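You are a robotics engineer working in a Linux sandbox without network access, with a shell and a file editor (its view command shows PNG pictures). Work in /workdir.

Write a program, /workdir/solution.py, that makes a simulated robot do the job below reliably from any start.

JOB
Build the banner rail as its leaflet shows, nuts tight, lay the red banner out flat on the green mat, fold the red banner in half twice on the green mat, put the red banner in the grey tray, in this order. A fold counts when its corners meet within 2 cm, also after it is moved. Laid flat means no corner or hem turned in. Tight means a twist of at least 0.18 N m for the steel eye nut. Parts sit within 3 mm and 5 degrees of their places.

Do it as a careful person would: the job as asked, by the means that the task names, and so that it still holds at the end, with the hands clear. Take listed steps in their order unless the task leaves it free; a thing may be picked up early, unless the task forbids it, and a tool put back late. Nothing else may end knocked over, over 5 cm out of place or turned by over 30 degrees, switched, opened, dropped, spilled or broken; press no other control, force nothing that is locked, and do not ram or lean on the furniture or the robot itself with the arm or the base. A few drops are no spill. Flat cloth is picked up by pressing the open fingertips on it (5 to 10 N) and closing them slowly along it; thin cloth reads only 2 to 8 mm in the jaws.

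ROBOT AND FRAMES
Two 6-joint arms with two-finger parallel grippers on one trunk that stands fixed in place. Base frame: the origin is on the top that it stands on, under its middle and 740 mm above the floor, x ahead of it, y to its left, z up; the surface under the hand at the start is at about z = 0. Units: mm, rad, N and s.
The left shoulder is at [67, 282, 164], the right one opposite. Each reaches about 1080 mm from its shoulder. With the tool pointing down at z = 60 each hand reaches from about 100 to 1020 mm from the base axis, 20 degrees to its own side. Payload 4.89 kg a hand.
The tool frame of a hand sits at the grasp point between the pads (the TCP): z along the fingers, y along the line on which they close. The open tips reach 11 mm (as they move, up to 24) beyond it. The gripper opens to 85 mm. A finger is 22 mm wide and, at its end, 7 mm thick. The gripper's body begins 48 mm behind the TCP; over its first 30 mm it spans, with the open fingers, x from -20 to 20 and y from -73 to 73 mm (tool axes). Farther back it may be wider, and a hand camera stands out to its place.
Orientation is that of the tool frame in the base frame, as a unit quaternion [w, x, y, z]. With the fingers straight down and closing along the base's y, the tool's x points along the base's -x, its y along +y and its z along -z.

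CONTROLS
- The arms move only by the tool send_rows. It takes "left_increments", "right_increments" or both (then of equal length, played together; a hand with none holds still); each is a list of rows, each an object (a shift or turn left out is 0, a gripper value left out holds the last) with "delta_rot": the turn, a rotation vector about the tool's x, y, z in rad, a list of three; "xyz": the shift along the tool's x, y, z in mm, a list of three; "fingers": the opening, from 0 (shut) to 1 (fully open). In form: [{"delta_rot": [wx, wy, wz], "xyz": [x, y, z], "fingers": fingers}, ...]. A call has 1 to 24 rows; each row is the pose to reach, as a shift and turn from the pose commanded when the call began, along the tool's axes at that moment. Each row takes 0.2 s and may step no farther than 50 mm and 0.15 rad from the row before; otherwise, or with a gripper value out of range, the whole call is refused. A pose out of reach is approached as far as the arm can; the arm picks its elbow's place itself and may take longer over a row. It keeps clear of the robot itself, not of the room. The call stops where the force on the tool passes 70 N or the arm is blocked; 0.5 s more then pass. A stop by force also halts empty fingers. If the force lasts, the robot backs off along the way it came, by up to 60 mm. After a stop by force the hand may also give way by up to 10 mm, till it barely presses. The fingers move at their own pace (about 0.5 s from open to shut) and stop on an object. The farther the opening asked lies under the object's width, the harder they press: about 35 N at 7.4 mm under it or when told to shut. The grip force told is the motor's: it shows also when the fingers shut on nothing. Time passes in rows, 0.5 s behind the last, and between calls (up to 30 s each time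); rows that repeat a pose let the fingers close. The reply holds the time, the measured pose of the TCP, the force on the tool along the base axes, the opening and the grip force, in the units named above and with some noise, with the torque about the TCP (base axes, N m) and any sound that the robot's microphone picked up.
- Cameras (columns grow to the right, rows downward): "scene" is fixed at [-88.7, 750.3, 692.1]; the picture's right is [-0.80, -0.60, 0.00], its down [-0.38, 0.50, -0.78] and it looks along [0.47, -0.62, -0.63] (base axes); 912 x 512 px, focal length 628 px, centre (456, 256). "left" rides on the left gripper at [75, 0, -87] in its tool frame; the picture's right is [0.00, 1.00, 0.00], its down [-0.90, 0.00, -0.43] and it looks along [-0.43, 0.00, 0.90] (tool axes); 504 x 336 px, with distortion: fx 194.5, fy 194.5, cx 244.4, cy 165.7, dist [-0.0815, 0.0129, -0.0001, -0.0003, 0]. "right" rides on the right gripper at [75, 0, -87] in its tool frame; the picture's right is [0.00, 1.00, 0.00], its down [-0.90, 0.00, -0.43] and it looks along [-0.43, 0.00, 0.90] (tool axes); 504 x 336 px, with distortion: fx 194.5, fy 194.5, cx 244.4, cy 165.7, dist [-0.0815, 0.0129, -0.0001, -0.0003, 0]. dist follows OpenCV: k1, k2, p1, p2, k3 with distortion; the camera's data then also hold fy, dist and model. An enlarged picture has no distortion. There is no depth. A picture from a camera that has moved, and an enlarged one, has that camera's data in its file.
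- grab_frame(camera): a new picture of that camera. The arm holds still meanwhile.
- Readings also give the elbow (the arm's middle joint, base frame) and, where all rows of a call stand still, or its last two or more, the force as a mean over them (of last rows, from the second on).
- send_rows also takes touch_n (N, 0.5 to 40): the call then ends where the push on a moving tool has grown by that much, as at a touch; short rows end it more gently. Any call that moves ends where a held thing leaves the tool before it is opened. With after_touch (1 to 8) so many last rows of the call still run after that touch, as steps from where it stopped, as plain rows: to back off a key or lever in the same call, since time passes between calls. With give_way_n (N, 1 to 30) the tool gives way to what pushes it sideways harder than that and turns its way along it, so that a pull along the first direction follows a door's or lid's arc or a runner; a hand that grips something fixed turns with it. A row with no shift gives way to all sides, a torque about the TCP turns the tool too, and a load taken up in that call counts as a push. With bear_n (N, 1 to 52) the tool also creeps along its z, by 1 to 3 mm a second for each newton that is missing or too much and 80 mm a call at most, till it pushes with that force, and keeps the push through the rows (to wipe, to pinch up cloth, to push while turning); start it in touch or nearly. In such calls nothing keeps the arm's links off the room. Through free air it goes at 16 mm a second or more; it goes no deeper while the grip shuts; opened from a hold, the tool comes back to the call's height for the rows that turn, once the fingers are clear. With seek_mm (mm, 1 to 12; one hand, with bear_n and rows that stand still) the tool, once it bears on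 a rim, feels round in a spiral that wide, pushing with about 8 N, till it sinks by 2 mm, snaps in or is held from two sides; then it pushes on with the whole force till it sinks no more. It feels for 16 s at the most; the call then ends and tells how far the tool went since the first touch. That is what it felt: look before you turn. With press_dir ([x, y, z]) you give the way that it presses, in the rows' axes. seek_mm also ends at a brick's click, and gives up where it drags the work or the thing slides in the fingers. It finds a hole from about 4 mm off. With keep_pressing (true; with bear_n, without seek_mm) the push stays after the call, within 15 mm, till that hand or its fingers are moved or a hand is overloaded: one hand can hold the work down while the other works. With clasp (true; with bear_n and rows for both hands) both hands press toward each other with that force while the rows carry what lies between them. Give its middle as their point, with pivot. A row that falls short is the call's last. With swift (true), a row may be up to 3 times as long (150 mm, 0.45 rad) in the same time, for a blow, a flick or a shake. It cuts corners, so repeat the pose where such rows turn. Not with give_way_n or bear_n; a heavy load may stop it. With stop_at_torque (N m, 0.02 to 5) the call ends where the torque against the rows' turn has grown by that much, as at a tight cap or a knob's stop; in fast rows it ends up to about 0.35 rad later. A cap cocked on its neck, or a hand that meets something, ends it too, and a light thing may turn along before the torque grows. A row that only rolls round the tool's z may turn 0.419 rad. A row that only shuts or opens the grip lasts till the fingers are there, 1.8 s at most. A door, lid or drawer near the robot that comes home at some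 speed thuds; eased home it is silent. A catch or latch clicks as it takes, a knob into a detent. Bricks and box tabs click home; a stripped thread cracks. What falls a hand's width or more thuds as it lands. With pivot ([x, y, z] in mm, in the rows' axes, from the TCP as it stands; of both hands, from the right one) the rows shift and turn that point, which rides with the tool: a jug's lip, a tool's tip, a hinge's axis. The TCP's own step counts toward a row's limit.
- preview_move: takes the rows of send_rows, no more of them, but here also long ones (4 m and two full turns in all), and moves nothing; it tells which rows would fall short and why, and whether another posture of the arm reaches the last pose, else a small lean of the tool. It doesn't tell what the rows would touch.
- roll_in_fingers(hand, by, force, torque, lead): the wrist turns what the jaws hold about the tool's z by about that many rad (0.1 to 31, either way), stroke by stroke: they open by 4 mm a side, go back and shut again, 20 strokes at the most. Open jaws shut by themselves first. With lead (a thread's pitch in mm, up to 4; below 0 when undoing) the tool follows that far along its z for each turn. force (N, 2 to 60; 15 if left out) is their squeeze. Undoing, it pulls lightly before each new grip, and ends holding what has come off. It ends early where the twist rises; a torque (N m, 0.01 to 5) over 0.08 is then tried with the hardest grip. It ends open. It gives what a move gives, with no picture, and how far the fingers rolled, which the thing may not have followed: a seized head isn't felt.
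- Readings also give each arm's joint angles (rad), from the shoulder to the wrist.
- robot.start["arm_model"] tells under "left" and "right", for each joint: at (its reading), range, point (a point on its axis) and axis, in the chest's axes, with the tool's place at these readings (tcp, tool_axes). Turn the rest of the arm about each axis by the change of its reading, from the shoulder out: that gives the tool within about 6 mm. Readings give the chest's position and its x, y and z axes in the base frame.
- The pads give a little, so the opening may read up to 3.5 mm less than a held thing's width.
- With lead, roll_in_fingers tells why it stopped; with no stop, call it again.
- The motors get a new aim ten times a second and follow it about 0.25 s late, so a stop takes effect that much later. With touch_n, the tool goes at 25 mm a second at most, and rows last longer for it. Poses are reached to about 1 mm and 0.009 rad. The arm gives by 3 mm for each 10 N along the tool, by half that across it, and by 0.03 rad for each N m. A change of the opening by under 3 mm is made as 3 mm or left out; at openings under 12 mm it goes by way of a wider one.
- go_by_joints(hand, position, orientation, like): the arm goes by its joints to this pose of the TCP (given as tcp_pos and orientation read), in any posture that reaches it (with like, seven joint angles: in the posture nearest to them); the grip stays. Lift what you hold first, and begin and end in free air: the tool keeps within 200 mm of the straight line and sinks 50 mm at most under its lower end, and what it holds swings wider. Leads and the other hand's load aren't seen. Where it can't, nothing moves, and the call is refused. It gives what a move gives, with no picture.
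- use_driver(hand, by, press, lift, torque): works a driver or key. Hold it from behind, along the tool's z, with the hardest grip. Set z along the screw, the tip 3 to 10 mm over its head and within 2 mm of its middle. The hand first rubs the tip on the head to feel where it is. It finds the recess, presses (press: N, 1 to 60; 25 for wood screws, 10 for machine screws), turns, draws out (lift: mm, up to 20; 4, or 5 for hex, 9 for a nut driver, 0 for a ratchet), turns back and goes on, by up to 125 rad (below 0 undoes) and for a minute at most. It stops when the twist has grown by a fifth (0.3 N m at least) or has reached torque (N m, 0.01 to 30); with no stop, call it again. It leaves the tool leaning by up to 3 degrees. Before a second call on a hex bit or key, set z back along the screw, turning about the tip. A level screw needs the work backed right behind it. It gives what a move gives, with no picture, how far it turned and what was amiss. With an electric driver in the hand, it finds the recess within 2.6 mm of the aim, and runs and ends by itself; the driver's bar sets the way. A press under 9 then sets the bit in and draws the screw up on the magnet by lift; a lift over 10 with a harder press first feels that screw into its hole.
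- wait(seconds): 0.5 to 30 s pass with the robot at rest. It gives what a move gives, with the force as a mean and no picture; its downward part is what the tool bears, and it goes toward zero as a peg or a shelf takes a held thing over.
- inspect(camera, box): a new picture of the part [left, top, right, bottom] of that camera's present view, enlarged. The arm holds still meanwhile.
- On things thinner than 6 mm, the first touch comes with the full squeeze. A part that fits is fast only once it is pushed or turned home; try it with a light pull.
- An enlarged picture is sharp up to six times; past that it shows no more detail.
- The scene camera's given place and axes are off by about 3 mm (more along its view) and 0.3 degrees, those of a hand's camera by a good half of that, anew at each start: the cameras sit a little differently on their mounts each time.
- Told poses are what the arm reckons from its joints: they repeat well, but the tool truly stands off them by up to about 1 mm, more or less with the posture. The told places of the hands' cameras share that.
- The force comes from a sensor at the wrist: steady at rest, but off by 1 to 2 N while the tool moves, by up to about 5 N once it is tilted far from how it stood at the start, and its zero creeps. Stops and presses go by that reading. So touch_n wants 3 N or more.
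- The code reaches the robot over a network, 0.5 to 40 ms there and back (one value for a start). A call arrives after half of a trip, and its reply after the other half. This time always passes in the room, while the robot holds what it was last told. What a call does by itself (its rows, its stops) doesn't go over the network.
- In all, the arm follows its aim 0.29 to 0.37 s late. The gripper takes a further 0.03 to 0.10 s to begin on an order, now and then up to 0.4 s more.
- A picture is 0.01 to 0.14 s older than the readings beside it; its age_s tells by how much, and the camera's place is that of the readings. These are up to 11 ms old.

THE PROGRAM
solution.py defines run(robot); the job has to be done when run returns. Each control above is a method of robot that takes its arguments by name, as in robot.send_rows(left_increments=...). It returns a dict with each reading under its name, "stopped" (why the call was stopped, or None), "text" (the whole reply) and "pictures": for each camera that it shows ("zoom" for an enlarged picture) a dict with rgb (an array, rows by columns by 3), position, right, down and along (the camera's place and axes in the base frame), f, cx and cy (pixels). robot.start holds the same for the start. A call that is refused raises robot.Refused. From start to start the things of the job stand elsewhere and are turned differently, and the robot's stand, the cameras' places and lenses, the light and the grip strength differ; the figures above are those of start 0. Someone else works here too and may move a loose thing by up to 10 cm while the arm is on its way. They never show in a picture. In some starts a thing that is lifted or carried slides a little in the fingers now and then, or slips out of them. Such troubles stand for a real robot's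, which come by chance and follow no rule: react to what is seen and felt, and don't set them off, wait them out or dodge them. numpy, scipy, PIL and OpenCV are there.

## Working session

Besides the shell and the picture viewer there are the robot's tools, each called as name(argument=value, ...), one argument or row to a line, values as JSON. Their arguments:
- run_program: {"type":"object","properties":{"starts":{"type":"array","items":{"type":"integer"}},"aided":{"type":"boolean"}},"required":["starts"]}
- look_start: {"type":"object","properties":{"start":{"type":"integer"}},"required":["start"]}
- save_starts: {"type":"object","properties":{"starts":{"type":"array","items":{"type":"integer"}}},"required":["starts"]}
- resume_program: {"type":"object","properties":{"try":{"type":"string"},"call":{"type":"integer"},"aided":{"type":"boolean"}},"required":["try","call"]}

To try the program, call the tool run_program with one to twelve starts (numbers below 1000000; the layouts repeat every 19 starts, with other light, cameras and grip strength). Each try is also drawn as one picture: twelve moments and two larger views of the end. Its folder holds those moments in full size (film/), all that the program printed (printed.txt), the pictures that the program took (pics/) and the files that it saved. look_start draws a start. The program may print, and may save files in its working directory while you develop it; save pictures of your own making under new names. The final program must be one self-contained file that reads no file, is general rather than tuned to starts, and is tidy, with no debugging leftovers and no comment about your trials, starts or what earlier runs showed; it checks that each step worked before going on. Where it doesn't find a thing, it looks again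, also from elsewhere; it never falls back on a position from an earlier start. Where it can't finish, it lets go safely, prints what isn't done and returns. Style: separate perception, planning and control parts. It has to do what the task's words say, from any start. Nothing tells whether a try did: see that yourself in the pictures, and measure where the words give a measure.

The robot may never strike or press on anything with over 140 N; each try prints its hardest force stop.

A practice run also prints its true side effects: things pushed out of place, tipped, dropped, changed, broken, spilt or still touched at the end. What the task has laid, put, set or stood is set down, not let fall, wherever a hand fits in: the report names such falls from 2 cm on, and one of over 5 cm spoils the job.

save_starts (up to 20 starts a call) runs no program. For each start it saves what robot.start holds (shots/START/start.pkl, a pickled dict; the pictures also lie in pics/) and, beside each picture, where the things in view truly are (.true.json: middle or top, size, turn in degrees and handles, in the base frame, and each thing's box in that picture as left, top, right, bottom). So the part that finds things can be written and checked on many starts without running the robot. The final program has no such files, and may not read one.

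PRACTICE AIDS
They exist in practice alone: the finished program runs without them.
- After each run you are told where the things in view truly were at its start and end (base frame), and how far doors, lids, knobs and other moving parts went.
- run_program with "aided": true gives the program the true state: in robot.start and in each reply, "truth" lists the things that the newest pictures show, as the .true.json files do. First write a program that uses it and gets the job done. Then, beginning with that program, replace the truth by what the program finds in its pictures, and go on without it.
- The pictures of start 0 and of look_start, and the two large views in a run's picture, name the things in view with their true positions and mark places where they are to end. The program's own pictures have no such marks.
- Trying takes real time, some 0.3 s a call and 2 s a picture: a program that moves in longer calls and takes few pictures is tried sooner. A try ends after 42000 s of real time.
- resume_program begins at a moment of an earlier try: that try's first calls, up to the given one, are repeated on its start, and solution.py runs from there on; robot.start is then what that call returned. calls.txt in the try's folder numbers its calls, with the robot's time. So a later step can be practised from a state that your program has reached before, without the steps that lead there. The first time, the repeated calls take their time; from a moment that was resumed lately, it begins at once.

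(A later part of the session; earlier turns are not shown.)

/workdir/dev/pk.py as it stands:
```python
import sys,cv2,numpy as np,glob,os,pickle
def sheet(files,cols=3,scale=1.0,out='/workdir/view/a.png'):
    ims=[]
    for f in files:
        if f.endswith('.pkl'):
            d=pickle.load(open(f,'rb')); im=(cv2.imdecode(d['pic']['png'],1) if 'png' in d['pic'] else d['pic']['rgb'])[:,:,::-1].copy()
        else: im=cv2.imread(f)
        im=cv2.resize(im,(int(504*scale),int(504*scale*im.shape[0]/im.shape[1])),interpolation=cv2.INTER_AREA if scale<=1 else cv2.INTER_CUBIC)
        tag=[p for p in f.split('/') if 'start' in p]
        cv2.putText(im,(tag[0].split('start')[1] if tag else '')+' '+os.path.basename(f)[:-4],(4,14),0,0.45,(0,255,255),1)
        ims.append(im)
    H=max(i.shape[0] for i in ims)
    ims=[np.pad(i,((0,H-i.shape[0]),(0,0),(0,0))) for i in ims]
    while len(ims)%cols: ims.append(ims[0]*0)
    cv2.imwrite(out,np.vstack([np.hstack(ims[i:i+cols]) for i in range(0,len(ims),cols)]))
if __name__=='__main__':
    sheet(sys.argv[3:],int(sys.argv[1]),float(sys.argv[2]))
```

```bash
cd /workdir && for s in 386 392; do echo "== $s"; grep -n -B6 -A3 "STOP.*\(force\|70\)" runs/089_start$s/log.txt | cut -c1-190 | head -30; done; for f in runs/089_*/log.txt; do echo "== $f taps: $(grep -c 'lower<tap_on' $f)  weigh: $(grep '= move_and_weigh' $f | awk '{printf "%s ",$3}')"; grep "PRINT\|^   T [ps]\|= feel_strip\|= seat_rail" $f | sed 's/   = feel_strip//; s/   = seat_rail/ =>/; s/nut([0-9]*,[0-9]*,\([0-9]*\))\/[-0-9.]*\/[0-9]*/\1/g' | cut -c1-110 | tr '\n' ' '; echo; done
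```

```text
== 386
57-42   pic 022_check_from_hover
58-43 35.7 grip<take  l(317.6,475.4,62.0) F(0.5,-0.5,0.0) T-0.03 j-0.55 w41.6 
59-44 37.8 grip<take touch_n=8 l(310.1,475.2,27.1) F(0.2,0.6,0.6) T0.00 j-0.56 w41.6 
60-45 39.7 grip<take  l(310.1,475.2,27.2) F(-0.2,-0.3,1.0) T-0.06 j-0.56 w28.1 
61-46 40.8 grip<take  l(314.9,475.3,59.5) F(0.0,-0.3,-1.1) T-0.03 j-0.55 w28.1 
62-47 43.1 set_aside<fit_strip  l(374.2,167.4,47.2) F(0.2,-0.3,-0.4) T-0.02 j0.29 w28.1 
63:48 44.8 lower<set_aside touch_n=4 l(374.1,167.9,29.8) F(0.2,-0.2,0.1) T0.01 j0.29 w28.1 STOP the force on the tool changed by as much as w
64-   = lower 4.60
65-49 46.0 let_go<set_aside  l(374.2,167.9,29.7) F(0.2,-0.4,0.1) T-0.01 j0.29 w48.1 
66-50 47.1 let_go<set_aside  l(383.5,168.1,79.1) F(0.7,-0.5,-0.3) T-0.04 j0.28 w48.4 
--
105-80 83.5 grip<take touch_n=8 r(391.2,358.4,25.1) F(0.6,-0.1,-0.1) T0.03 j0.16 w30.1 
106-81 84.6 grip<take  r(391.2,358.4,25.1) F(0.5,-0.1,0.1) T0.04 j0.16 w17.6 
107-82 85.7 grip<take  r(391.1,358.3,58.0) F(1.1,0.2,-1.0) T-0.01 j0.16 w17.6 
108-83 87.5 poise<thread_on  r(255.8,285.3,87.7) F(1.3,0.4,-0.2) T0.01 j1.12 w17.6 
109-84 89.2 move_and_weigh<thread_on  r(255.8,285.4,79.1) F(0.7,0.3,-0.4) T0.02 j1.12 w17.6 
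110-   = move_and_weigh 0.36
111:85 91.0 lower<thread_on touch_n=5 r(255.7,285.7,58.3) F(1.2,-0.3,0.6) T0.02 j1.12 w17.6 STOP the force on the tool changed by as much as w
112-   = lower -0.30
113-86 92.2 let_go<thread_on  r(255.7,285.7,58.3) F(1.2,-0.4,0.2) T0.02 j1.12 w29.5 
114-87 93.3 let_go<thread_on  r(255.5,285.5,108.3) F(0.5,0.0,-0.4) T0.01 j1.12 w29.5 
--
124-94 101.9 grip<take touch_n=8 r(196.2,356.5,25.6) F(1.0,-0.3,-0.1) T0.03 j-1.49 w29.5 
125-95 103.0 grip<take  r(196.2,356.5,25.5) F(0.7,-0.2,-0.2) T0.03 j-1.49 w17.3 
126-96 104.2 grip<take  r(196.4,356.5,58.8) F(0.8,0.3,-0.6) T0.00 j-1.49 w17.3 
127-97 107.3 poise<thread_on  r(486.7,285.9,88.0) F(0.8,0.0,-0.5) T0.02 j0.86 w17.3 
128-98 109.0 move_and_weigh<thread_on  r(486.4,285.6,79.5) F(0.8,-0.1,0.0) T0.02 j0.86 w17.3 
129-   = move_and_weigh -0.02
130:99 110.9 lower<thread_on touch_n=5 r(486.5,285.8,58.8) F(0.7,-0.1,0.9) T0.02 j0.86 w17.3 STOP the force on the tool changed by as much as w
131-   = lower -0.20
== 392
59-42 45.8 grip<take touch_n=8 r(363.8,271.3,25.0) F(-0.3,0.2,0.3) T0.03 j0.99 w42.2 
60-43 47.2 grip<take  r(363.8,271.3,25.1) F(0.0,0.2,0.0) T0.03 j0.99 w28.2 
61-44 48.2 grip<take  r(363.4,271.1,57.8) F(-0.5,0.8,-1.0) T-0.01 j0.99 w28.2 
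62-45 49.5 poise<thread_on  r(371.7,184.8,87.8) F(-0.5,0.5,-0.5) T0.02 j0.90 w28.2 
63-46 51.1 move_and_weigh<thread_on  r(371.6,184.7,79.4) F(-0.2,0.4,-1.1) T0.00 j0.90 w28.2 
64-   = move_and_weigh 1.09
65:47 53.3 lower<thread_on touch_n=5 r(371.3,184.4,49.1) F(-0.4,0.4,-0.1) T0.01 j0.90 w28.2 STOP the force on the tool changed by as much as w
66-   = lower -0.50
67-48 54.4 let_go<thread_on  r(371.3,184.4,49.1) F(-0.5,0.3,0.0) T0.02 j0.90 w42.2 
68-49 55.4 let_go<thread_on  r(371.7,184.6,99.7) F(-0.4,1.0,0.1) T-0.02 j0.90 w42.2 
--
81-58 65.0 grip<take touch_n=8 r(445.9,371.1,26.2) F(-0.3,-0.1,-0.4) T0.03 j0.04 w30.4 
82-59 66.0 grip<take  r(445.9,371.1,26.3) F(-0.0,0.2,0.2) T0.02 j0.04 w17.6 
83-60 67.1 grip<take  r(446.1,371.2,58.5) F(-0.3,0.1,-0.9) T0.00 j0.04 w17.6 
84-61 68.9 poise<thread_on  r(256.8,184.5,87.9) F(0.7,0.5,-0.2) T0.03 j1.04 w17.6 
85-62 70.5 move_and_weigh<thread_on  r(256.7,184.5,80.3) F(-0.1,0.7,-0.2) T0.01 j1.04 w17.6 
86-   = move_and_weigh 0.21
87:63 72.4 lower<thread_on touch_n=5 r(257.2,185.3,59.1) F(-0.2,0.7,0.8) T0.03 j1.04 w17.6 STOP the force on the tool changed by as much as w
88-   = lower -0.70
89-64 73.4 let_go<thread_on  r(257.2,185.4,59.1) F(-0.4,0.5,0.4) T0.03 j1.04 w29.4 
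90-65 74.4 let_go<thread_on  r(256.9,184.6,108.6) F(-0.5,0.4,0.9) T0.00 j1.04 w29.4 
--
109-   = fit_part [flat spacer (175.9,390.7) 0 s0.77]
110-82 81.0 grip<take  r(187.2,388.0,61.9) F(0.0,0.9,0.3) T0.05 j-1.71 w29.4 
111-83 83.1 grip<take touch_n=8 r(180.2,389.3,26.5) F(0.2,0.5,0.0) T0.04 j-1.70 w29.4 
112-84 84.3 grip<take  r(180.2,389.3,26.8) F(0.1,0.5,0.4) T0.03 j-1.70 w17.3 
113-85 85.3 grip<take  r(185.9,387.7,59.3) F(0.5,0.9,0.0) T0.04 j-1.70 w17.3 
114-86 88.2 set_aside<fetch  r(371.0,65.3,46.1) F(0.1,0.4,0.1) T0.00 j-0.03 w17.3 
115:87 89.8 lower<set_aside touch_n=4 r(370.9,65.2,29.6) F(0.3,0.4,-0.6) T-0.01 j-0.04 w17.3 STOP the force on the tool changed by as much as w
116-   = lower 4.80
== runs/089_start384/log.txt taps: 5  weigh: 0.53 -0.33 -0.03 
   PRINT trying again: the standing nut is no longer where it was seen  -0.70  -0.70  => True    T perched 0 (-4.0,0.0,0.0) 64 72 rail(316,184,34)/0.0/2  2.00  7.10  7.00  2.30  7.00  7.20  2.40  7.00  6.90  2.50  6.90  7.00  -0.80  -0.60  => True    T seated 63 63 rail(322,185,29)/0.0/0    T perched 1 (3.0,3.0,0.0) 73 65 rail(328,184,35)/0.0/6  8.50  3.90  8.40  8.50  3.80  8.50  9.30  3.20  9.30  7.00  2.10  6.90  -0.70  -0.40  => True    T seated 63 63 rail(323,185,29)/0.0/0 
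== runs/089_start385/log.txt taps: 4  weigh: 0.35 -0.68 -0.81 
 -0.40  -0.60  => True    T perched 1 (4.0,0.0,0.0) 73 65 rail(378,236,35)/0.0/6  9.00  3.50  7.00  7.10  2.50  7.10  7.10  2.40  7.00  7.00  2.20  7.20  -0.60  -0.80  => True    T seated 63 63 rail(373,236,29)/0.0/0    T perched 0 (-3.0,3.0,0.0) 64 72 rail(369,236,34)/0.0/2  2.50  7.00  7.20  2.60  7.00  7.20  2.40  7.20  7.00  2.40  7.10  7.10  -0.40  -0.40  => True    T seated 63 63 rail(372,235,29)/0.0/0 
== runs/089_start386/log.txt taps: 5  weigh: 0.88 0.36 -0.02 
 -0.70  -0.60  => True    T perched 0 (0.0,4.0,0.0) 74 65 rail(369,286,35)/-1.0/3  4.00  9.40  9.10  3.90  8.80  8.80  3.40  9.70  9.70  2.40  7.00  7.00  -0.90  -0.80  => True    T seated 63 63 rail(371,286,29)/0.0/0    T perched 1 (3.0,-3.0,0.0) 65 73 rail(377,286,35)/-1.0/6  8.50  4.00  8.70  8.70  4.10  8.70  6.80  2.30  7.00  6.90  2.20  6.80  -0.70  -0.60  => True    T seated 63 63 rail(373,285,29)/0.0/0 
== runs/089_start387/log.txt taps: 5  weigh: 0.38 -0.31 -0.65 
 -0.50  -0.50  => True    T perched 1 (0.0,4.0,0.0) 65 73 rail(373,235,35)/1.0/5  9.00  4.20  8.90  8.90  4.20  9.00  10.20  3.60  9.90  9.00  4.20  9.00  9.00  4.40  9.00  10.00  3.60  9.90  => False    T seated 64 75 rail(374,237,35)/1.0/3    T perched 0 (-3.0,-3.0,0.0) 73 73 rail(369,234,39)/1.0/0  9.70  9.50  9.70  9.60  9.80  9.80  9.90  9.70  9.60  10.40  14.50  7.20  -0.50  -0.40  => True    T seated 63 63 rail(371,236,29)/0.0/0 
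== runs/089_start388/log.txt taps: 2  weigh: 0.34 -0.70 -1.03 
   PRINT trying again: the fingers missed the standing nut    PRINT trying again: the standing nut is no longer where it was seen    PRINT trying again: the lying nut is no longer where it was seen    PRINT trying again: the lying nut is no longer where it was seen    PRINT trying again: the lying nut is no longer where it was seen    PRINT not done: the rail, and laying out, folding and putting away the banner (no nut was found) 
== runs/089_start389/log.txt taps: 7  weigh: 0.39 -0.20 -0.10 
 -0.20  -0.20  => True    T perched 1 (0.0,-4.0,0.0) 65 73 rail(373,236,35)/-1.0/6  9.10  4.30  9.00  8.90  4.40  8.90  8.80  4.40  9.00  10.10  4.00  9.90  8.90  4.20  9.00  9.20  4.50  9.00  => False    T seated 65 73 rail(373,236,35)/0.0/6    T perched 0 (-2.5,0.0,0.0) 72 64 rail(368,235,34)/0.0/2  2.70  7.60  7.50  2.80  7.50  7.50  3.10  7.50  7.50  3.00  7.50  7.60  -0.10  0.00  => True    T seated 63 63 rail(373,236,29)/0.0/0 
== runs/089_start390/log.txt taps: 11  weigh: -0.07 -0.53 -1.06 
   PRINT trying again: the fingers missed the strip  -1.20  -1.30  => True    T perched 0 (-3.0,3.0,0.0) 73 65 rail(366,234,35)/-1.0/6  3.70  8.30  8.20  3.70  8.20  8.10  2.80  9.40  9.30  1.70  6.50  6.60  -1.10  -1.20  => True    T seated 63 63 rail(371,235,29)/0.0/0    T perched 1 (4.0,0.0,0.0) 64 72 rail(378,235,34)/0.0/2  6.30  1.80  6.40  6.50  1.80  6.30  6.40  1.90  6.40  6.20  1.70  6.60  -1.20  -1.00  => True    T seated 63 63 rail(373,235,29)/0.0/0 
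== runs/089_start391/log.txt taps: 4  weigh: 0.17 -0.83 -1.06 
 -0.70  -0.90  => True    T perched 1 (3.0,3.0,0.0) 65 73 rail(377,234,35)/1.0/6  8.40  3.70  8.40  8.50  3.70  8.20  9.40  3.10  9.30  6.90  2.00  7.10  6.70  2.10  6.80  6.60  2.10  6.90  => False    T seated 64 72 rail(373,236,34)/0.0/2    T perched 0 (-4.0,0.0,0.0) 72 64 rail(367,235,34)/0.0/2  2.10  6.70  6.70  2.20  6.80  7.00  2.30  7.00  6.90  2.20  6.80  6.70  -0.90  -0.80  => True    T seated 63 63 rail(372,236,29)/0.0/0 
== runs/089_start392/log.txt taps: 4  weigh: 1.09 0.21 -0.38 
 -0.60  -0.90  => True    T perched 0 (-3.0,-3.0,0.0) 73 65 rail(367,186,35)/0.0/6  4.00  8.80  8.50  4.10  8.60  8.70  2.30  6.90  7.00  2.40  7.00  7.10  -0.70  -0.60  => True    T seated 63 63 rail(372,186,29)/0.0/0    T perched 1 (0.0,4.0,0.0) 65 73 rail(374,184,35)/1.0/6  8.60  3.90  8.60  -0.70  -0.80  => True    T seated 63 63 rail(371,185,29)/0.0/0 
== runs/089_start393/log.txt taps: 0  weigh: 1.05 0.65 
   PRINT trying again: the flat spacer is no longer where it was seen    PRINT not done: the rail, and laying out, folding and putting away the banner (no spacer was found) 
== runs/089_start394/log.txt taps: 12  weigh: 0.46 -0.42 -0.10 
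   PRINT trying again: the fingers missed the flat spacer    PRINT trying again: the flat spacer is no longer where it was seen  -0.60  -0.50  => True    T perched 0 (-2.5,0.0,0.0) 64 72 rail(317,186,34)/0.0/2  2.60  7.00  7.20  2.70  7.10  7.40  2.40  7.30  7.20  2.60  7.10  7.20  -0.40  -0.40  => True    T seated 63 63 rail(322,185,29)/0.0/0    T perched 1 (0.0,-4.0,0.0) 63 63 rail(322,185,29)/0.0/0  -0.30  -0.30  => True    T seated 63 63 rail(322,185,29)/0.0/0 
== runs/089_start395/log.txt taps: 5  weigh: 0.36 0.07 -0.20 
   PRINT trying again: the fingers missed the flat spacer    PRINT trying again: the flat spacer is no longer where it was seen  -1.10  -1.10  => True    T perched 1 (2.5,0.0,0.0) 73 65 rail(377,234,35)/0.0/6  8.20  3.80  8.00  8.30  3.90  8.20  9.00  3.10  9.10  6.70  1.90  6.40  -0.90  -1.10  => True    T seated 63 63 rail(373,235,29)/0.0/0    T perched 0 (0.0,-4.0,0.0) 65 73 rail(371,236,35)/1.0/6  3.50  8.10  8.20  -1.10  -1.10  => True    T seated 63 63 rail(372,236,29)/0.0/0 
```

```bash
cd /workdir && for s in 386 392; do echo "== $s"; grep -n -B4 -A3 "STOP" runs/089_start$s/log.txt | grep -B4 -A3 "STOP" | grep -v "changed by as much\|sank and\|torque" | grep -B3 -A2 STOP | cut -c1-200 | head -20; done; sed -n 148,235p runs/089_start388/log.txt | cut -c1-150; R=runs/089_start393; python dev/pk.py 3 1.0 $R/040_*.pkl $R/041_*.pkl $R/042_*.pkl $R/043_*.pkl $R/044_*.pkl $R/045_*.pkl; sed -n 60,82p $R/log.txt | cut -c1-150
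```

```text
== 386
356-277 444.8 feel_strip<seat_rail  r(300.6,285.1,73.5) F(0.7,1.1,0.1) T0.03 j1.06 w0.0 
358-   = lower 9.70
359-   = feel_strip 9.70
360:279 449.6 seat_rail<seat_rail bear_n=8 r(300.4,278.3,64.6) F(0.7,1.1,0.4) T0.01 j1.06 w0.0 STOP the force on the tool passed its limit at 70 
361-280 451.1 feel_strip<seat_rail  r(440.9,285.0,73.9) F(1.7,0.4,0.4) T0.00 j0.91 w0.0 
363-   = lower 2.40
== 392
315-247 389.0 feel_strip<seat_rail  r(302.2,185.4,73.3) F(0.0,0.8,0.0) T0.02 j0.98 w0.0 
317-   = lower 8.70
318-   = feel_strip 8.70
319:249 391.6 seat_rail<seat_rail bear_n=8 r(303.3,187.0,64.8) F(-0.1,-0.2,0.2) T0.00 j0.98 w0.0 STOP the force on the tool passed its limit at 70 
320-250 393.2 feel_strip<seat_rail  r(441.8,184.6,74.8) F(0.0,0.7,-0.1) T0.01 j0.82 w0.0 
322-   = lower 2.30
113 119.9 stand_up<fetch  l(323.2,126.2,193.1) F(-1.6,0.1,0.2) T0.20 j-0.23 w26.4 
114 121.1 stand_up<fetch  l(324.9,79.3,158.1) F(-1.7,0.9,0.4) T0.20 j0.08 w26.4 
115 122.9 stand_up<fetch  l(324.1,79.4,158.4) F(-1.9,0.6,1.4) T0.24 j0.08 w6.1 
116 123.9 let_go<stand_up  r(324.9,36.9,142.3) F(-1.1,2.7,0.4) T-0.08 j-0.95 w39.7 
117 124.9 let_go<stand_up  r(325.7,-3.9,171.9) F(-0.3,2.6,0.5) T-0.04 j-1.11 w39.7 
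118 126.3 stand_up<fetch  r(325.5,-193.8,218.2) F(0.3,1.7,0.0) T0.02 j-1.50 w39.7 
119 128.3 stand_up<fetch  l(323.9,67.0,56.3) F(0.4,0.5,0.5) T-0.02 j0.62 w6.1 
120 129.8 lower<stand_up touch_n=4 l(323.1,67.3,41.1) F(-0.2,-0.2,1.3) T0.01 j0.62 w6.1 STOP the force on the tool changed by as much as w
   = lower 7.12
121 130.8 let_go<stand_up  l(323.1,67.3,41.0) F(-0.3,0.0,0.6) T0.00 j0.62 w26.1 
122 131.8 let_go<stand_up  l(323.0,66.9,90.8) F(-0.2,0.0,-0.5) T-0.01 j0.62 w26.1 
123 136.2 clear_for<choose_grasp  l(-240.9,791.5,353.4) F(-0.4,0.2,0.2) T-0.01 j-0.29 w26.1 
   = choose_grasp [grasp standing nut right o0 yaw0.00 lean0.00>0.00]
125 138.2 take<fetch  r(323.3,66.7,98.1) F(0.1,0.6,1.1) T0.04 j0.83 w23.5 
126   pic 034_check_from_hover
   = fit_part [standing nut (323.1,65.1) 179 s0.65]
127 139.9 grip<take  r(323.4,64.7,79.4) F(1.3,0.5,1.1) T0.02 j0.83 w23.5 
128 142.0 grip<take touch_n=8 r(322.4,65.0,42.7) F(1.0,-0.2,1.7) T0.03 j0.84 w23.5 
129 143.0 grip<take  r(322.4,65.0,42.7) F(0.9,-0.2,1.3) T0.03 j0.84 w0.0 
130 144.0 let_go<grip  r(322.5,65.0,43.5) F(1.2,0.2,1.2) T0.03 j0.84 w28.1 
131 145.0 let_go<grip  r(322.3,64.9,93.4) F(1.2,1.6,0.6) T0.03 j0.84 w28.1 
   PRINT trying again: the fingers missed the standing nut
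   = choose_grasp [grasp standing nut right o0 yaw6.27 lean0.00>0.00]
133 146.0 take<fetch  r(323.5,64.4,99.1) F(1.5,0.0,1.1) T0.03 j0.84 w24.1 
134   pic 035_check_from_hover
   = fit_part None
   PRINT trying again: the standing nut is no longer where it was seen
135 148.5 search<fetch  r(449.5,168.8,360.2) F(0.5,1.1,0.1) T0.01 j0.79 w24.1 
136   pic 036_search
137   pic 037_search
138   pic 038_search
139   pic 039_search
   = fit_part [lying nut (275.8,359.9) 109 s0.43]
140   pic 040_search
   = fit_part None
   = choose_grasp [grasp lying nut right o-16 yaw1.89 lean0.00>0.00]
142 152.6 take<fetch  r(280.8,344.2,80.8) F(0.3,-0.1,0.7) T0.02 j-0.78 w30.7 
143   pic 041_check_from_hover
   = fit_part None
   PRINT trying again: the lying nut is no longer where it was seen
144 156.1 search<fetch  r(449.8,169.4,360.5) F(0.5,1.2,0.1) T0.00 j0.80 w30.7 
145   pic 042_search
146   pic 043_search
147   pic 044_search
148   pic 045_search
   = fit_part [lying nut (275.4,359.6) 109 s0.43]
149   pic 046_search
   = fit_part None
   = choose_grasp [grasp lying nut right o-16 yaw1.90 lean0.00>0.00]
151 160.1 take<fetch  r(279.8,344.2,80.8) F(1.1,0.1,0.1) T0.03 j-0.78 w30.7 
152   pic 047_check_from_hover
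   = fit_part None
   PRINT trying again: the lying nut is no longer where it was seen
153 163.5 search<fetch  r(449.8,169.5,360.6) F(0.8,0.2,0.4) T0.01 j0.80 w30.7 
154   pic 048_search
155   pic 049_search
156   pic 050_search
157   pic 051_search
   = fit_part [lying nut (275.7,359.9) 109 s0.43]
158   pic 052_search
   = fit_part None
   = choose_grasp [grasp lying nut right o-16 yaw1.89 lean0.00>0.00]
160 167.6 take<fetch  r(281.5,343.7,80.6) F(0.0,0.4,0.5) T0.02 j-0.78 w30.7 
161   pic 053_check_from_hover
   = fit_part None
   PRINT trying again: the lying nut is no longer where it was seen
162 170.9 search<fetch  r(449.8,169.4,360.5) F(0.6,1.0,0.0) T0.01 j0.80 w30.7 
163   pic 054_search
164   pic 055_search
165   pic 056_search
166   pic 057_search
   = fit_part [lying nut (275.9,359.7) 109 s0.42]
167   pic 058_search
   = fit_part None
   = choose_grasp [grasp lying nut right o-16 yaw1.90 lean0.00>0.00]
169 174.9 take<fetch  r(281.3,344.4,80.8) F(0.0,0.3,0.2) T0.03 j-0.78 w30.7 
170   pic 059_check_from_hover
   = fit_part [lying nut (275.8,360.2) 109 s0.48]
171 176.7 grip<take  r(281.6,343.5,60.7) F(0.3,0.4,0.6) T0.02 j-0.78 w30.7 
172 178.8 grip<take touch_n=8 r(281.8,344.5,24.7) F(0.5,0.6,1.0) T0.02 j-0.78 w30.7 
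173 179.7 grip<take  r(281.8,344.5,24.8) F(0.8,0.7,1.1) T0.02 j-0.78 w21.5 
174 180.7 grip<take  r(281.8,344.1,57.5) F(1.0,0.1,-0.6) T0.02 j-0.78 w21.5 
175 183.6 stand_up<fetch  r(324.1,38.1,140.1) F(0.4,2.6,-0.2) T0.04 j-0.93 w21.5 
176 187.7 stand_up<fetch  l(322.2,128.0,191.7) F(-2.2,0.7,1.0) T0.23 j-0.25 w26.1 
177 188.9 stand_up<fetch  l(322.6,80.8,155.2) F(-2.2,0.3,1.2) T0.24 j0.06 w26.1 
178 189.9 stand_up<fetch  l(322.7,80.4,156.0) F(-2.3,0.4,3.2) T0.20 j0.06 w6.1 
179 191.7 let_go<stand_up  r(324.2,38.1,141.2) F(0.2,2.7,-0.8) T0.04 j-0.93 w40.9 
180 192.7 let_go<stand_up  r(323.7,-2.5,170.8) F(0.6,3.3,-0.5) T0.04 j-1.09 w40.9 
44 41.8 grip<take  r(296.2,254.9,57.8) F(0.1,0.0,-2.0) T-0.02 j1.06 w28.1 
45 43.1 poise<thread_on  r(321.7,185.8,87.1) F(-0.2,0.2,-1.8) T0.00 j0.96 w28.1 
46 44.8 move_and_weigh<thread_on  r(321.8,185.6,79.2) F(0.1,0.2,-1.1) T0.01 j0.96 w28.1 
   = move_and_weigh 1.05
47 47.0 lower<thread_on touch_n=5 r(322.1,185.7,48.9) F(0.3,-0.4,0.4) T0.09 j0.96 w28.1 STOP the force on the tool changed by as much as w
   = lower -0.40
48 48.1 let_go<thread_on  r(322.0,185.7,48.9) F(-0.1,0.1,-0.4) T0.01 j0.96 w42.1 
49 49.2 let_go<thread_on  r(321.6,186.6,99.3) F(-0.1,0.3,-0.6) T0.00 j0.96 w42.1 
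   = fit_strip None
50 50.4 look_down<look_at_stud  r(226.1,185.6,116.0) F(0.4,0.5,-0.8) T-0.01 j1.08 w42.1 
51   pic 025_look_down
   = look_at_stud ((206.7,186.3) True False)
52 53.0 look_down<look_at_stud  r(456.2,186.3,115.7) F(-0.2,-0.1,-1.1) T0.00 j0.80 w42.1 
53   pic 026_look_down
   = look_at_stud ((436.6,185.7) True False)
   = choose_grasp [grasp flat spacer right o0 yaw1.48 lean0.00>0.00]
55 56.1 take<fetch  r(42.0,225.9,81.1) F(-0.2,0.3,-0.4) T0.01 j-0.09 w29.9 
56   pic 027_check_from_hover
   = fit_part None
   PRINT trying again: the flat spacer is no longer where it was seen
57 59.2 look_down<look_at_stud  r(227.9,186.2,116.0) F(-0.2,0.0,-0.8) T0.00 j1.08 w29.9 
58   pic 028_look_down
   = look_at_stud ((206.4,186.3) True False)
```

View /workdir/view/a.png

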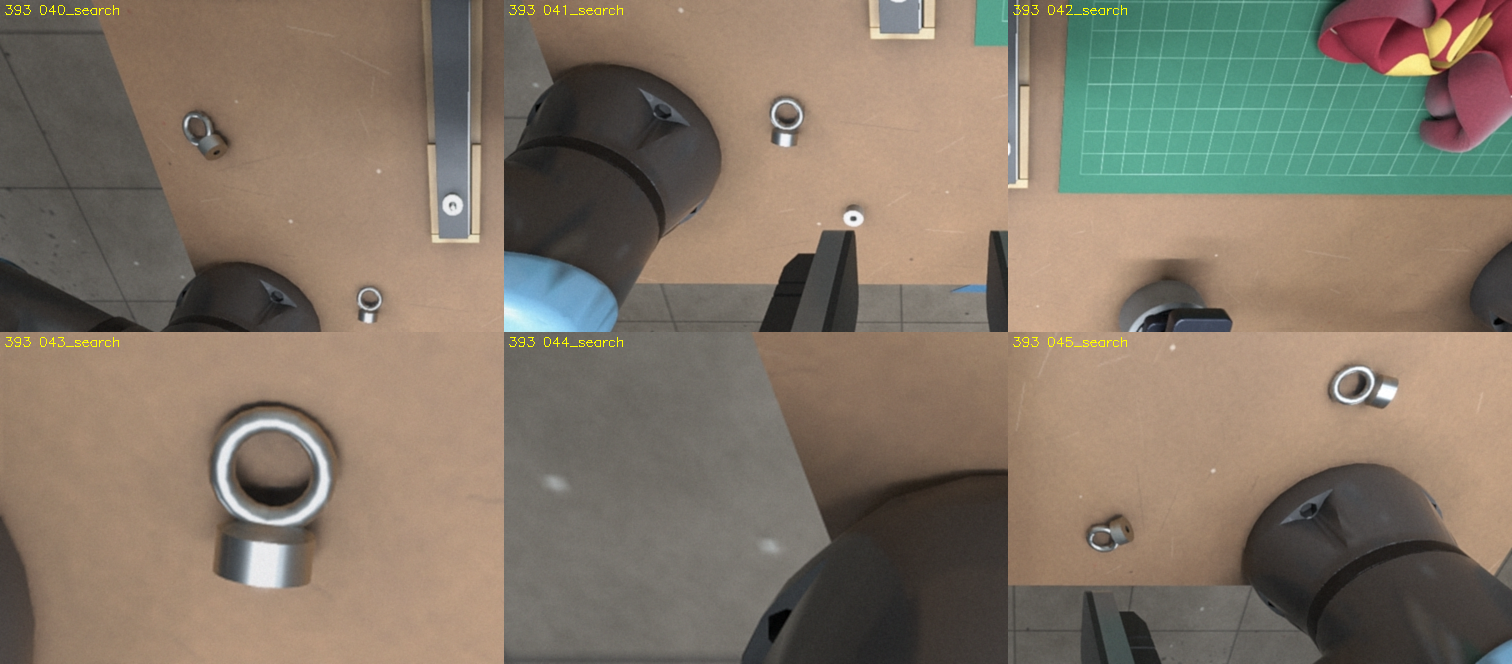

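```bash
cd /workdir && sed -n 16,400p src/22_shapes.py; sed -n 85,135p src/24_find.py; cat src/52_eyes.py
```

```text
def stud(foot_z):
    def shape(eye, xy, angle):
        top = at_height(xy, STUD_TOP)
        return np.vstack([cylinder(eye, at_height(xy, foot_z), top - 0.7 * UP, 3.0, gap=0.4),
                          circle(top, UP, 2.2, 0.4)])
    return shape


def strip_end(floor):
    """The end of the strip that angle points to, placed by its hole."""
    def shape(eye, xy, angle):
        hole, along = at_height(xy, floor + STRIP_THICKNESS), at_height(direction(angle), 0)
        side, end = np.cross(UP, along) * STRIP_SIZE[1] / 2, hole + along * (STRIP_SIZE[0] / 2 - STUD_OFFSET)
        return np.vstack([circle(hole, UP, 3.7, 0.4), line(end - side, end + side, 1.0)]
                         + [line(hole + s - 25 * along, end + s, 2.0) for s in (side, -side)])
    return shape


def strip_sides(floor):
    def shape(eye, xy, angle):
        middle, along = at_height(xy, floor + STRIP_THICKNESS), at_height(direction(angle), 0)
        side = np.cross(UP, along) * STRIP_SIZE[1] / 2
        return np.vstack([line(middle + s - 20 * along, middle + s + 20 * along) for s in (side, -side)])
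    return shape


def part_frame(kind, xy, angle, floor):
    """Foot and axis of a spacer or nut, and a direction across it that lies in the plane of a nut's eye."""
    along = at_height(direction(angle), 0)
    if kind == "tipped spacer":
        return at_height(xy, floor + SPACER_RADIUS) - along * SPACER_HEIGHT / 2, along, UP
    if kind == "lying nut":
        axis = along * math.cos(NUT_DROOP) - UP * math.sin(NUT_DROOP)
        height = NUT_RADIUS * math.cos(NUT_DROOP) + NUT_BASE_HEIGHT / 2 * math.sin(NUT_DROOP)
        return at_height(xy, floor + height) - 11 * along - axis * NUT_BASE_HEIGHT / 2, axis, np.cross(UP, along)
    return at_height(xy, floor), UP, along


def eye_wire(foot, axis, side):
    return arc(foot + EYE_HEIGHT * axis, axis * EYE_RADIUS, side * EYE_RADIUS, np.arange(0, 6.28, 0.1))


def nut_edges(eye, foot, axis, side):
    def in_base(points):
        height = (points - foot) @ axis
        return ((height > 0.2) & (height < NUT_BASE_HEIGHT - 0.2)
                & (np.linalg.norm(points - foot - height[..., None] * axis, axis=-1) < NUT_RADIUS - 0.2))

    def in_eye(points):
        offset = points - foot - EYE_HEIGHT * axis
        spread = np.hypot(offset @ axis, offset @ side) - EYE_RADIUS
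        return np.hypot(spread, offset @ np.cross(axis, side)) < EYE_WIRE - 0.4

    wire = eye_wire(foot, axis, side)
    rim = np.cross(wire[:, 3:], eye - wire[:, :3])
    rim = np.pad(EYE_WIRE * rim / np.linalg.norm(rim, axis=1, keepdims=True), ((0, 0), (0, 3)))
    edges = np.vstack([cylinder(eye, foot, foot + NUT_BASE_HEIGHT * axis, NUT_RADIUS), wire + rim, wire - rim])
    rays = edges[:, None, :3] + np.arange(0, 36, 3.0)[:, None] * unit(eye - foot)
    return edges[~(in_base(rays) | in_eye(rays)).any(1)]


def part_outline(kind, floor):
    def shape(eye, xy, angle):
        foot, axis, side = part_frame(kind, xy, angle, floor)
        if "nut" in kind:
            return nut_edges(eye, foot, axis, side)
        return cylinder(eye, foot, foot + SPACER_HEIGHT * axis, SPACER_RADIUS, 3.3, 0.7)
    return shape


def part_silhouette(plan, kind, xy, angle, floor):
    """The pixels of a top view that such a part would cover, but for a face that mirrors the ground."""
    foot, axis, side = part_frame(kind, xy, angle, floor)
    radius, height = (NUT_RADIUS, NUT_BASE_HEIGHT) if "nut" in kind else (SPACER_RADIUS, SPACER_HEIGHT)
    ends = [plan.cast(circle(end, axis, radius, 2.0)[:, :3]) for end in (foot, foot + height * axis)]
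    image = np.zeros(plan.seen.shape, np.uint8)
    cv2.fillConvexPoly(image, cv2.convexHull(np.vstack(ends)), 1)
    if "nut" in kind:
        cv2.polylines(image, [plan.cast(eye_wire(foot, axis, side)[:, :3])], True, 1, int(2 * EYE_WIRE / plan.pitch) - 1)
    if kind == "lying nut" and (plan.view.eye - foot) @ axis < 0:
        cv2.fillConvexPoly(image, ends[0], 0)
    return image.astype(np.float32)


def find_specks(view, centre, half, covered, posts):
    """Places of small things that stand out from the table or the mat, clear of covered boxes and of posts."""
    plan = Plan(view, centre, half, 6.0, 1.0)
    hues, grey, _ = plan.colours()
    mat, table = hues < -0.4, (np.abs(hues) < 0.25) & (np.abs(grey) < 0.3)
    ground = morph(plan.seen & (mat | table), cv2.MORPH_OPEN, 4)
    banner = morph(morph(hues > 0.35, cv2.MORPH_OPEN, 4), cv2.MORPH_DILATE, 8)
    inside = morph(hull(ground), cv2.MORPH_ERODE, 3) & ~banner
    for box in covered:
        inside &= box.outside(plan.xy) > 0
    for base in ARM_BASE.values():
        inside &= np.linalg.norm(plan.xy - base, axis=-1) > 85
    for top in posts:
        shadow = np.zeros(inside.shape, np.uint8)
        cv2.line(shadow, *map(tuple, plan.cast([at_height(top, RAIL_TOP), top]).tolist()), 1, 44)
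        inside &= shadow == 0
    odd = morph(inside & (grey > 0.35) & (np.abs(hues) < 0.3), cv2.MORPH_OPEN, 1)
    labels, _ = ndimage.label(morph(odd, cv2.MORPH_CLOSE, 4))
    specks = []
    for index, window in enumerate(ndimage.find_objects(labels), 1):
        pixels = np.argwhere(labels[window] == index)[:, ::-1] + (window[1].start, window[0].start)
        size = sorted(cv2.minAreaRect(pixels.astype(np.float32))[1])
        if len(pixels) > 70 and size[0] > 7 and 12 < size[1] < 60:
            specks.append(plan.point(pixels.mean(0)))
    return specks


def shade_round(view, point, radius):
    """The median greyness and lightness (over that of the table) on a level circle round a point.

    What is overexposed is lighter than it reads.
    """
    plan = Plan(view, point, 45, point[2], 0.5)
    _, grey, light = plan.colours()
    light = light + 0.3 * np.clip((plan.rgb.min(-1) - 230.0) / 15, 0, 1)
    ring = np.abs(np.linalg.norm(plan.xy - point[:2], axis=-1) - radius) < 0.8
    return float(np.median(grey[ring])), float(np.median(light[ring]))


def is_white(view, part):
    top = at_height(part.xy, part.floor + (SPACER_HEIGHT if part.kind == "flat spacer" else 2 * SPACER_RADIUS))
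    grey, light = shade_round(view, top, 6.0 if part.kind == "flat spacer" else 2.5)
    return grey > 0.4 and light > 0.35


PART_PERIODS = {"flat spacer": 0.0, "tipped spacer": math.pi, "lying nut": 2 * math.pi, "standing nut": math.pi}


def fit_part(view, xy, floor, reach=14.0):

# ======================================================================================
# Control: looking round
# ======================================================================================

class Eyes:
    """Takes pictures with the hand cameras."""

    def __init__(self, arms):
        self.arms = arms
        self.mount = {hand: np.zeros(6) for hand in HANDS}
        self.sample = {hand: (self.whole(hand), arms.position(hand), arms.axes(hand)) for hand in HANDS}

    def whole(self, hand):
        return View(self.arms.call("grab_frame", camera=hand)["pictures"][hand], self.mount[hand])

    def pixels_of(self, hand, points):
        """Where points lie in the hand camera's present view."""
        view, position, axes = self.sample[hand]
        return view.project((points - self.arms.position(hand)) @ self.arms.axes(hand) @ axes.T + position)

    def enlarge(self, hand, points):
        pixels = self.pixels_of(hand, np.array(points, float))
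        size = np.array(self.sample[hand][0].rgb.shape[1::-1])
        low = np.clip(pixels.min(0), 0, size - 40)
        high = np.clip(pixels.max(0), low + 30, size)
        picture = self.arms.call("inspect", camera=hand, box=[*low.tolist(), *high.tolist()])["pictures"]["zoom"]
        return View(picture, self.mount[hand])

    def area(self, hand, centre, half, z=0.0):
        return self.enlarge(hand, [at_height(centre + half * vec(i, j), z) for i in (-1, 1) for j in (-1, 1)])

    def spot(self, hand, point, radius):
        return self.enlarge(hand, circle(point, UP, radius, radius / 2)[:, :3])


PART_RADII = {"flat spacer": 9.0, "tipped spacer": 11.0, "lying nut": 20.0, "standing nut": 15.0}


class Scene:
    """What has been seen on the table; posts are the tops of mounted nuts, missed the grasps that failed."""

    def __init__(self):
        self.mat = self.rail = self.strip = self.leaflet = self.tray = self.overview = None
        self.parts, self.studs, self.posts, self.missed = [], [], [], []

    def floor_at(self, xy):
        return MAT_TOP if self.mat.outside(xy) < 0 else 0.0

    def covered(self):
        """The ground that the rail in its cradle and the loose strip take up."""
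        boxes = [Box(self.rail.xy, self.rail.angle, RAIL_SIZE + (16, 16))] if self.rail else []
        return boxes + ([Box(self.strip.xy, self.strip.angle, STRIP_SIZE)] if self.strip else [])

    def hand_room(self, position, axes, opening):
        """How far a hand that stands on the table stays from the leaflet, the finished rail and the tray's rim."""
        body, tips = (position + points @ axes.T for points in (HAND_CORNERS, fingertip_corners(opening + 16)))
        gaps = [leaflet_clearance(self.leaflet, position, axes), body[:, 2].min() - MAT_TOP]
        if self.rail:
            cradle = self.covered()[0]
            gaps += [np.maximum(cradle.outside(body), body[:, 2] - 85).min(), cradle.outside(tips).min()]
        if self.tray:
            gaps += [np.maximum(self.tray.outside(body), body[:, 2] - TRAY_RIM).min() - 4,
                     max(self.tray.outside(tips).min(), -self.tray.outside(tips).max() - 4)]
        return min(gaps)

    def ground_room(self, points):
        """How far points on the table lie from what stands round the mat."""
        boxes = self.covered() + [box for box in (self.leaflet, self.tray) if box]
        return np.min([box.outside(points) for box in boxes], 0)

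    def rail_is_clear_of(self, part):
        return self.rail is None or self.rail.outside(part.xy) > 0

    def room_at(self, points, wanted):
        """How far the points are from all things but the wanted one."""
        gaps = [box.outside(points).min() for box in self.covered() if norm(box.xy - wanted.xy) > 10]
        gaps += [np.linalg.norm(points[:, :2] - part.xy, axis=1).min() - PART_RADII[part.kind]
                 for part in self.parts if norm(part.xy - wanted.xy) > 15]
        return min(gaps, default=100.0)

    def forget(self, xy):
        self.parts = [part for part in self.parts if norm(part.xy - xy) > 22]

    def note(self, part):
        self.forget(part.xy)
        self.parts.append(part)

    def free_spot(self, size):
        """A bare box on the mat, as near to the rail as can be; its long side lies across the mat."""
        plan = Plan(self.overview, self.mat.xy, MAT_SIZE / 2, MAT_TOP, 3.0, self.mat.angle)
        taken = plan.xy[morph(plan.colours()[0] > 0.2, cv2.MORPH_OPEN, 1)]
        taken = np.vstack([taken.reshape(-1, 2)] + [part.xy for part in self.parts])
        spots = []
        for along in np.arange(-220, 221, 20):
            for side in (0, 40, -40, 80, -80) if size[0] < 150 else (0,):
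                box = Box(self.mat.point(along, side), self.mat.angle - math.pi / 2, size)
                room = min([30.0, *box.outside(taken)])
                reach = min(reach_margin(hand, at_height(box.xy, 30), TOOL_DOWN) for hand in HANDS)
                spots.append((norm(box.xy - self.rail.xy) - 20 * room - 5 * min(reach, 40), box))
        return min(spots, key=lambda spot: spot[0])[1]
```

```bash
cd /workdir && sed -n 132,175p src/24_find.py; R=runs/089_start388; python dev/pk.py 3 1.0 $R/036_*.pkl $R/038_*.pkl $R/039_*.pkl $R/040_*.pkl $R/041_*.pkl $R/059_*.pkl $R/065_*.pkl $R/069_*.pkl $R/070_*.pkl $R/071_*.pkl $R/075_*.pkl $R/078_*.pkl; cat dev/lib.py | head -60
```

```text
PART_PERIODS = {"flat spacer": 0.0, "tipped spacer": math.pi, "lying nut": 2 * math.pi, "standing nut": math.pi}


def fit_part(view, xy, floor, reach=14.0):
    """The spacer or nut whose silhouette and outline best explain what lies near xy, or None."""
    plan = Plan(view, xy, reach + 32, floor + 8, 0.6)
    hues, grey, _ = plan.colours()
    odd = (np.clip(2 * grey - 0.3, 0, 1) * np.clip((0.55 - np.abs(hues)) / 0.2, 0, 1) * plan.seen).astype(np.float32)
    evidence, cut = 1.4 * odd - 0.4, int(reach / plan.pitch)
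    found = []
    for kind, period in PART_PERIODS.items():
        leads = []
        for angle in np.arange(0, period + 0.01, 0.15):
            pattern = part_silhouette(plan, kind, xy, angle, floor)[cut:-cut, cut:-cut]
            scores = cv2.matchTemplate(evidence, pattern, cv2.TM_CCORR) / math.sqrt(pattern.sum() * 400) * plan.pitch
            leads.append((scores.max(), angle, *(xy + (peak(scores) - cut) * plan.pitch)))
        cover, angle, x, y = max(leads)
        angles = angle + vec(-0.15, 0, 0.15) if period else (0.0,)
        seen = fit_outline(view, part_outline(kind, floor), vec(x, y), 2.5, angles, 0.8)
        seen.kind, seen.floor = kind, floor
        merit = seen.score + 0.5 * cover
        if seen.score > 0.25 and merit > 0.37 and ("nut" in kind or is_white(view, seen)):
            found.append((merit, seen))
    return max(found, key=lambda entry: entry[0])[1] if found else None
import glob,pickle,sys,os,time,json
src=''.join(open(f).read() for f in sorted(glob.glob('/workdir/src/*.py')))
exec(compile(src,'src','exec'),globals())
def load(f):
    d=pickle.load(open(f,'rb'))
    if 'png' in d['pic']: d['pic']['rgb']=cv2.imdecode(d['pic']['png'],1)
    tr=d.get('truth') or []; d['truth']=tr['things'] if isinstance(tr,dict) else tr; return d
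def tru(d,name): return [t for t in d['truth'] if name in t['name']]
def draw(view,edges,im=None,col=(0,255,0)):
    im=cv2.resize(view.rgb[:,:,::-1],None,fx=2,fy=2,interpolation=cv2.INTER_CUBIC) if im is None else im
    for p in view.project(edges[:,:3]): cv2.circle(im,tuple(int(round(v*2+0.5)) for v in p),1,col,-1)
    return im
def crop(view,im,P,half,size=260):
    c=view.project(P)*2; w=half*view.scale(P)*2
    return cv2.warpAffine(im,np.array([[size/2/w,0,size/2-c[0]*size/2/w],[0,size/2/w,size/2-c[1]*size/2/w]]),(size,size))
def label(im,t):
    for k,l in enumerate(t.split('\n')): cv2.putText(im,l,(3,13+14*k),0,0.42,(0,255,255),1)
    return im
def sheet(ims,cols,out='/workdir/view/a.png'):
    H=max(i.shape[0] for i in ims); W=max(i.shape[1] for i in ims)
    ims=[np.pad(i,((0,H-i.shape[0]),(0,W-i.shape[1]),(0,0))) for i in ims]
    while len(ims)%cols: ims.append(ims[0]*0)
    cv2.imwrite(out,np.vstack([np.hstack(ims[i:i+cols]) for i in range(0,len(ims),cols)]))
np.set_printoptions(precision=2,suppress=True,linewidth=160)
def alltruth(R):
    T={}
    for f in sorted(glob.glob(R+'/*.pkl')):
        for t in load(f)['truth']: T[(t['name'],tuple(t.get('centre',t.get('top'))))]=t
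    return {'truth':list(T.values())}
def rail_of(d): return np.array([t for t in d['truth'] if t['name']=='banner rail'][0]['centre'])
def view_of(d): return View(d['pic'],d['mount'] if d.get('mount') is not None else np.zeros(6))
def loadpng(f):
    p=json.load(open(f[:-4]+'.json')); p['rgb']=cv2.imread(f)[:,:,::-1].copy(); return p
def viewpng(f): return View(loadpng(f),np.zeros(6))
```

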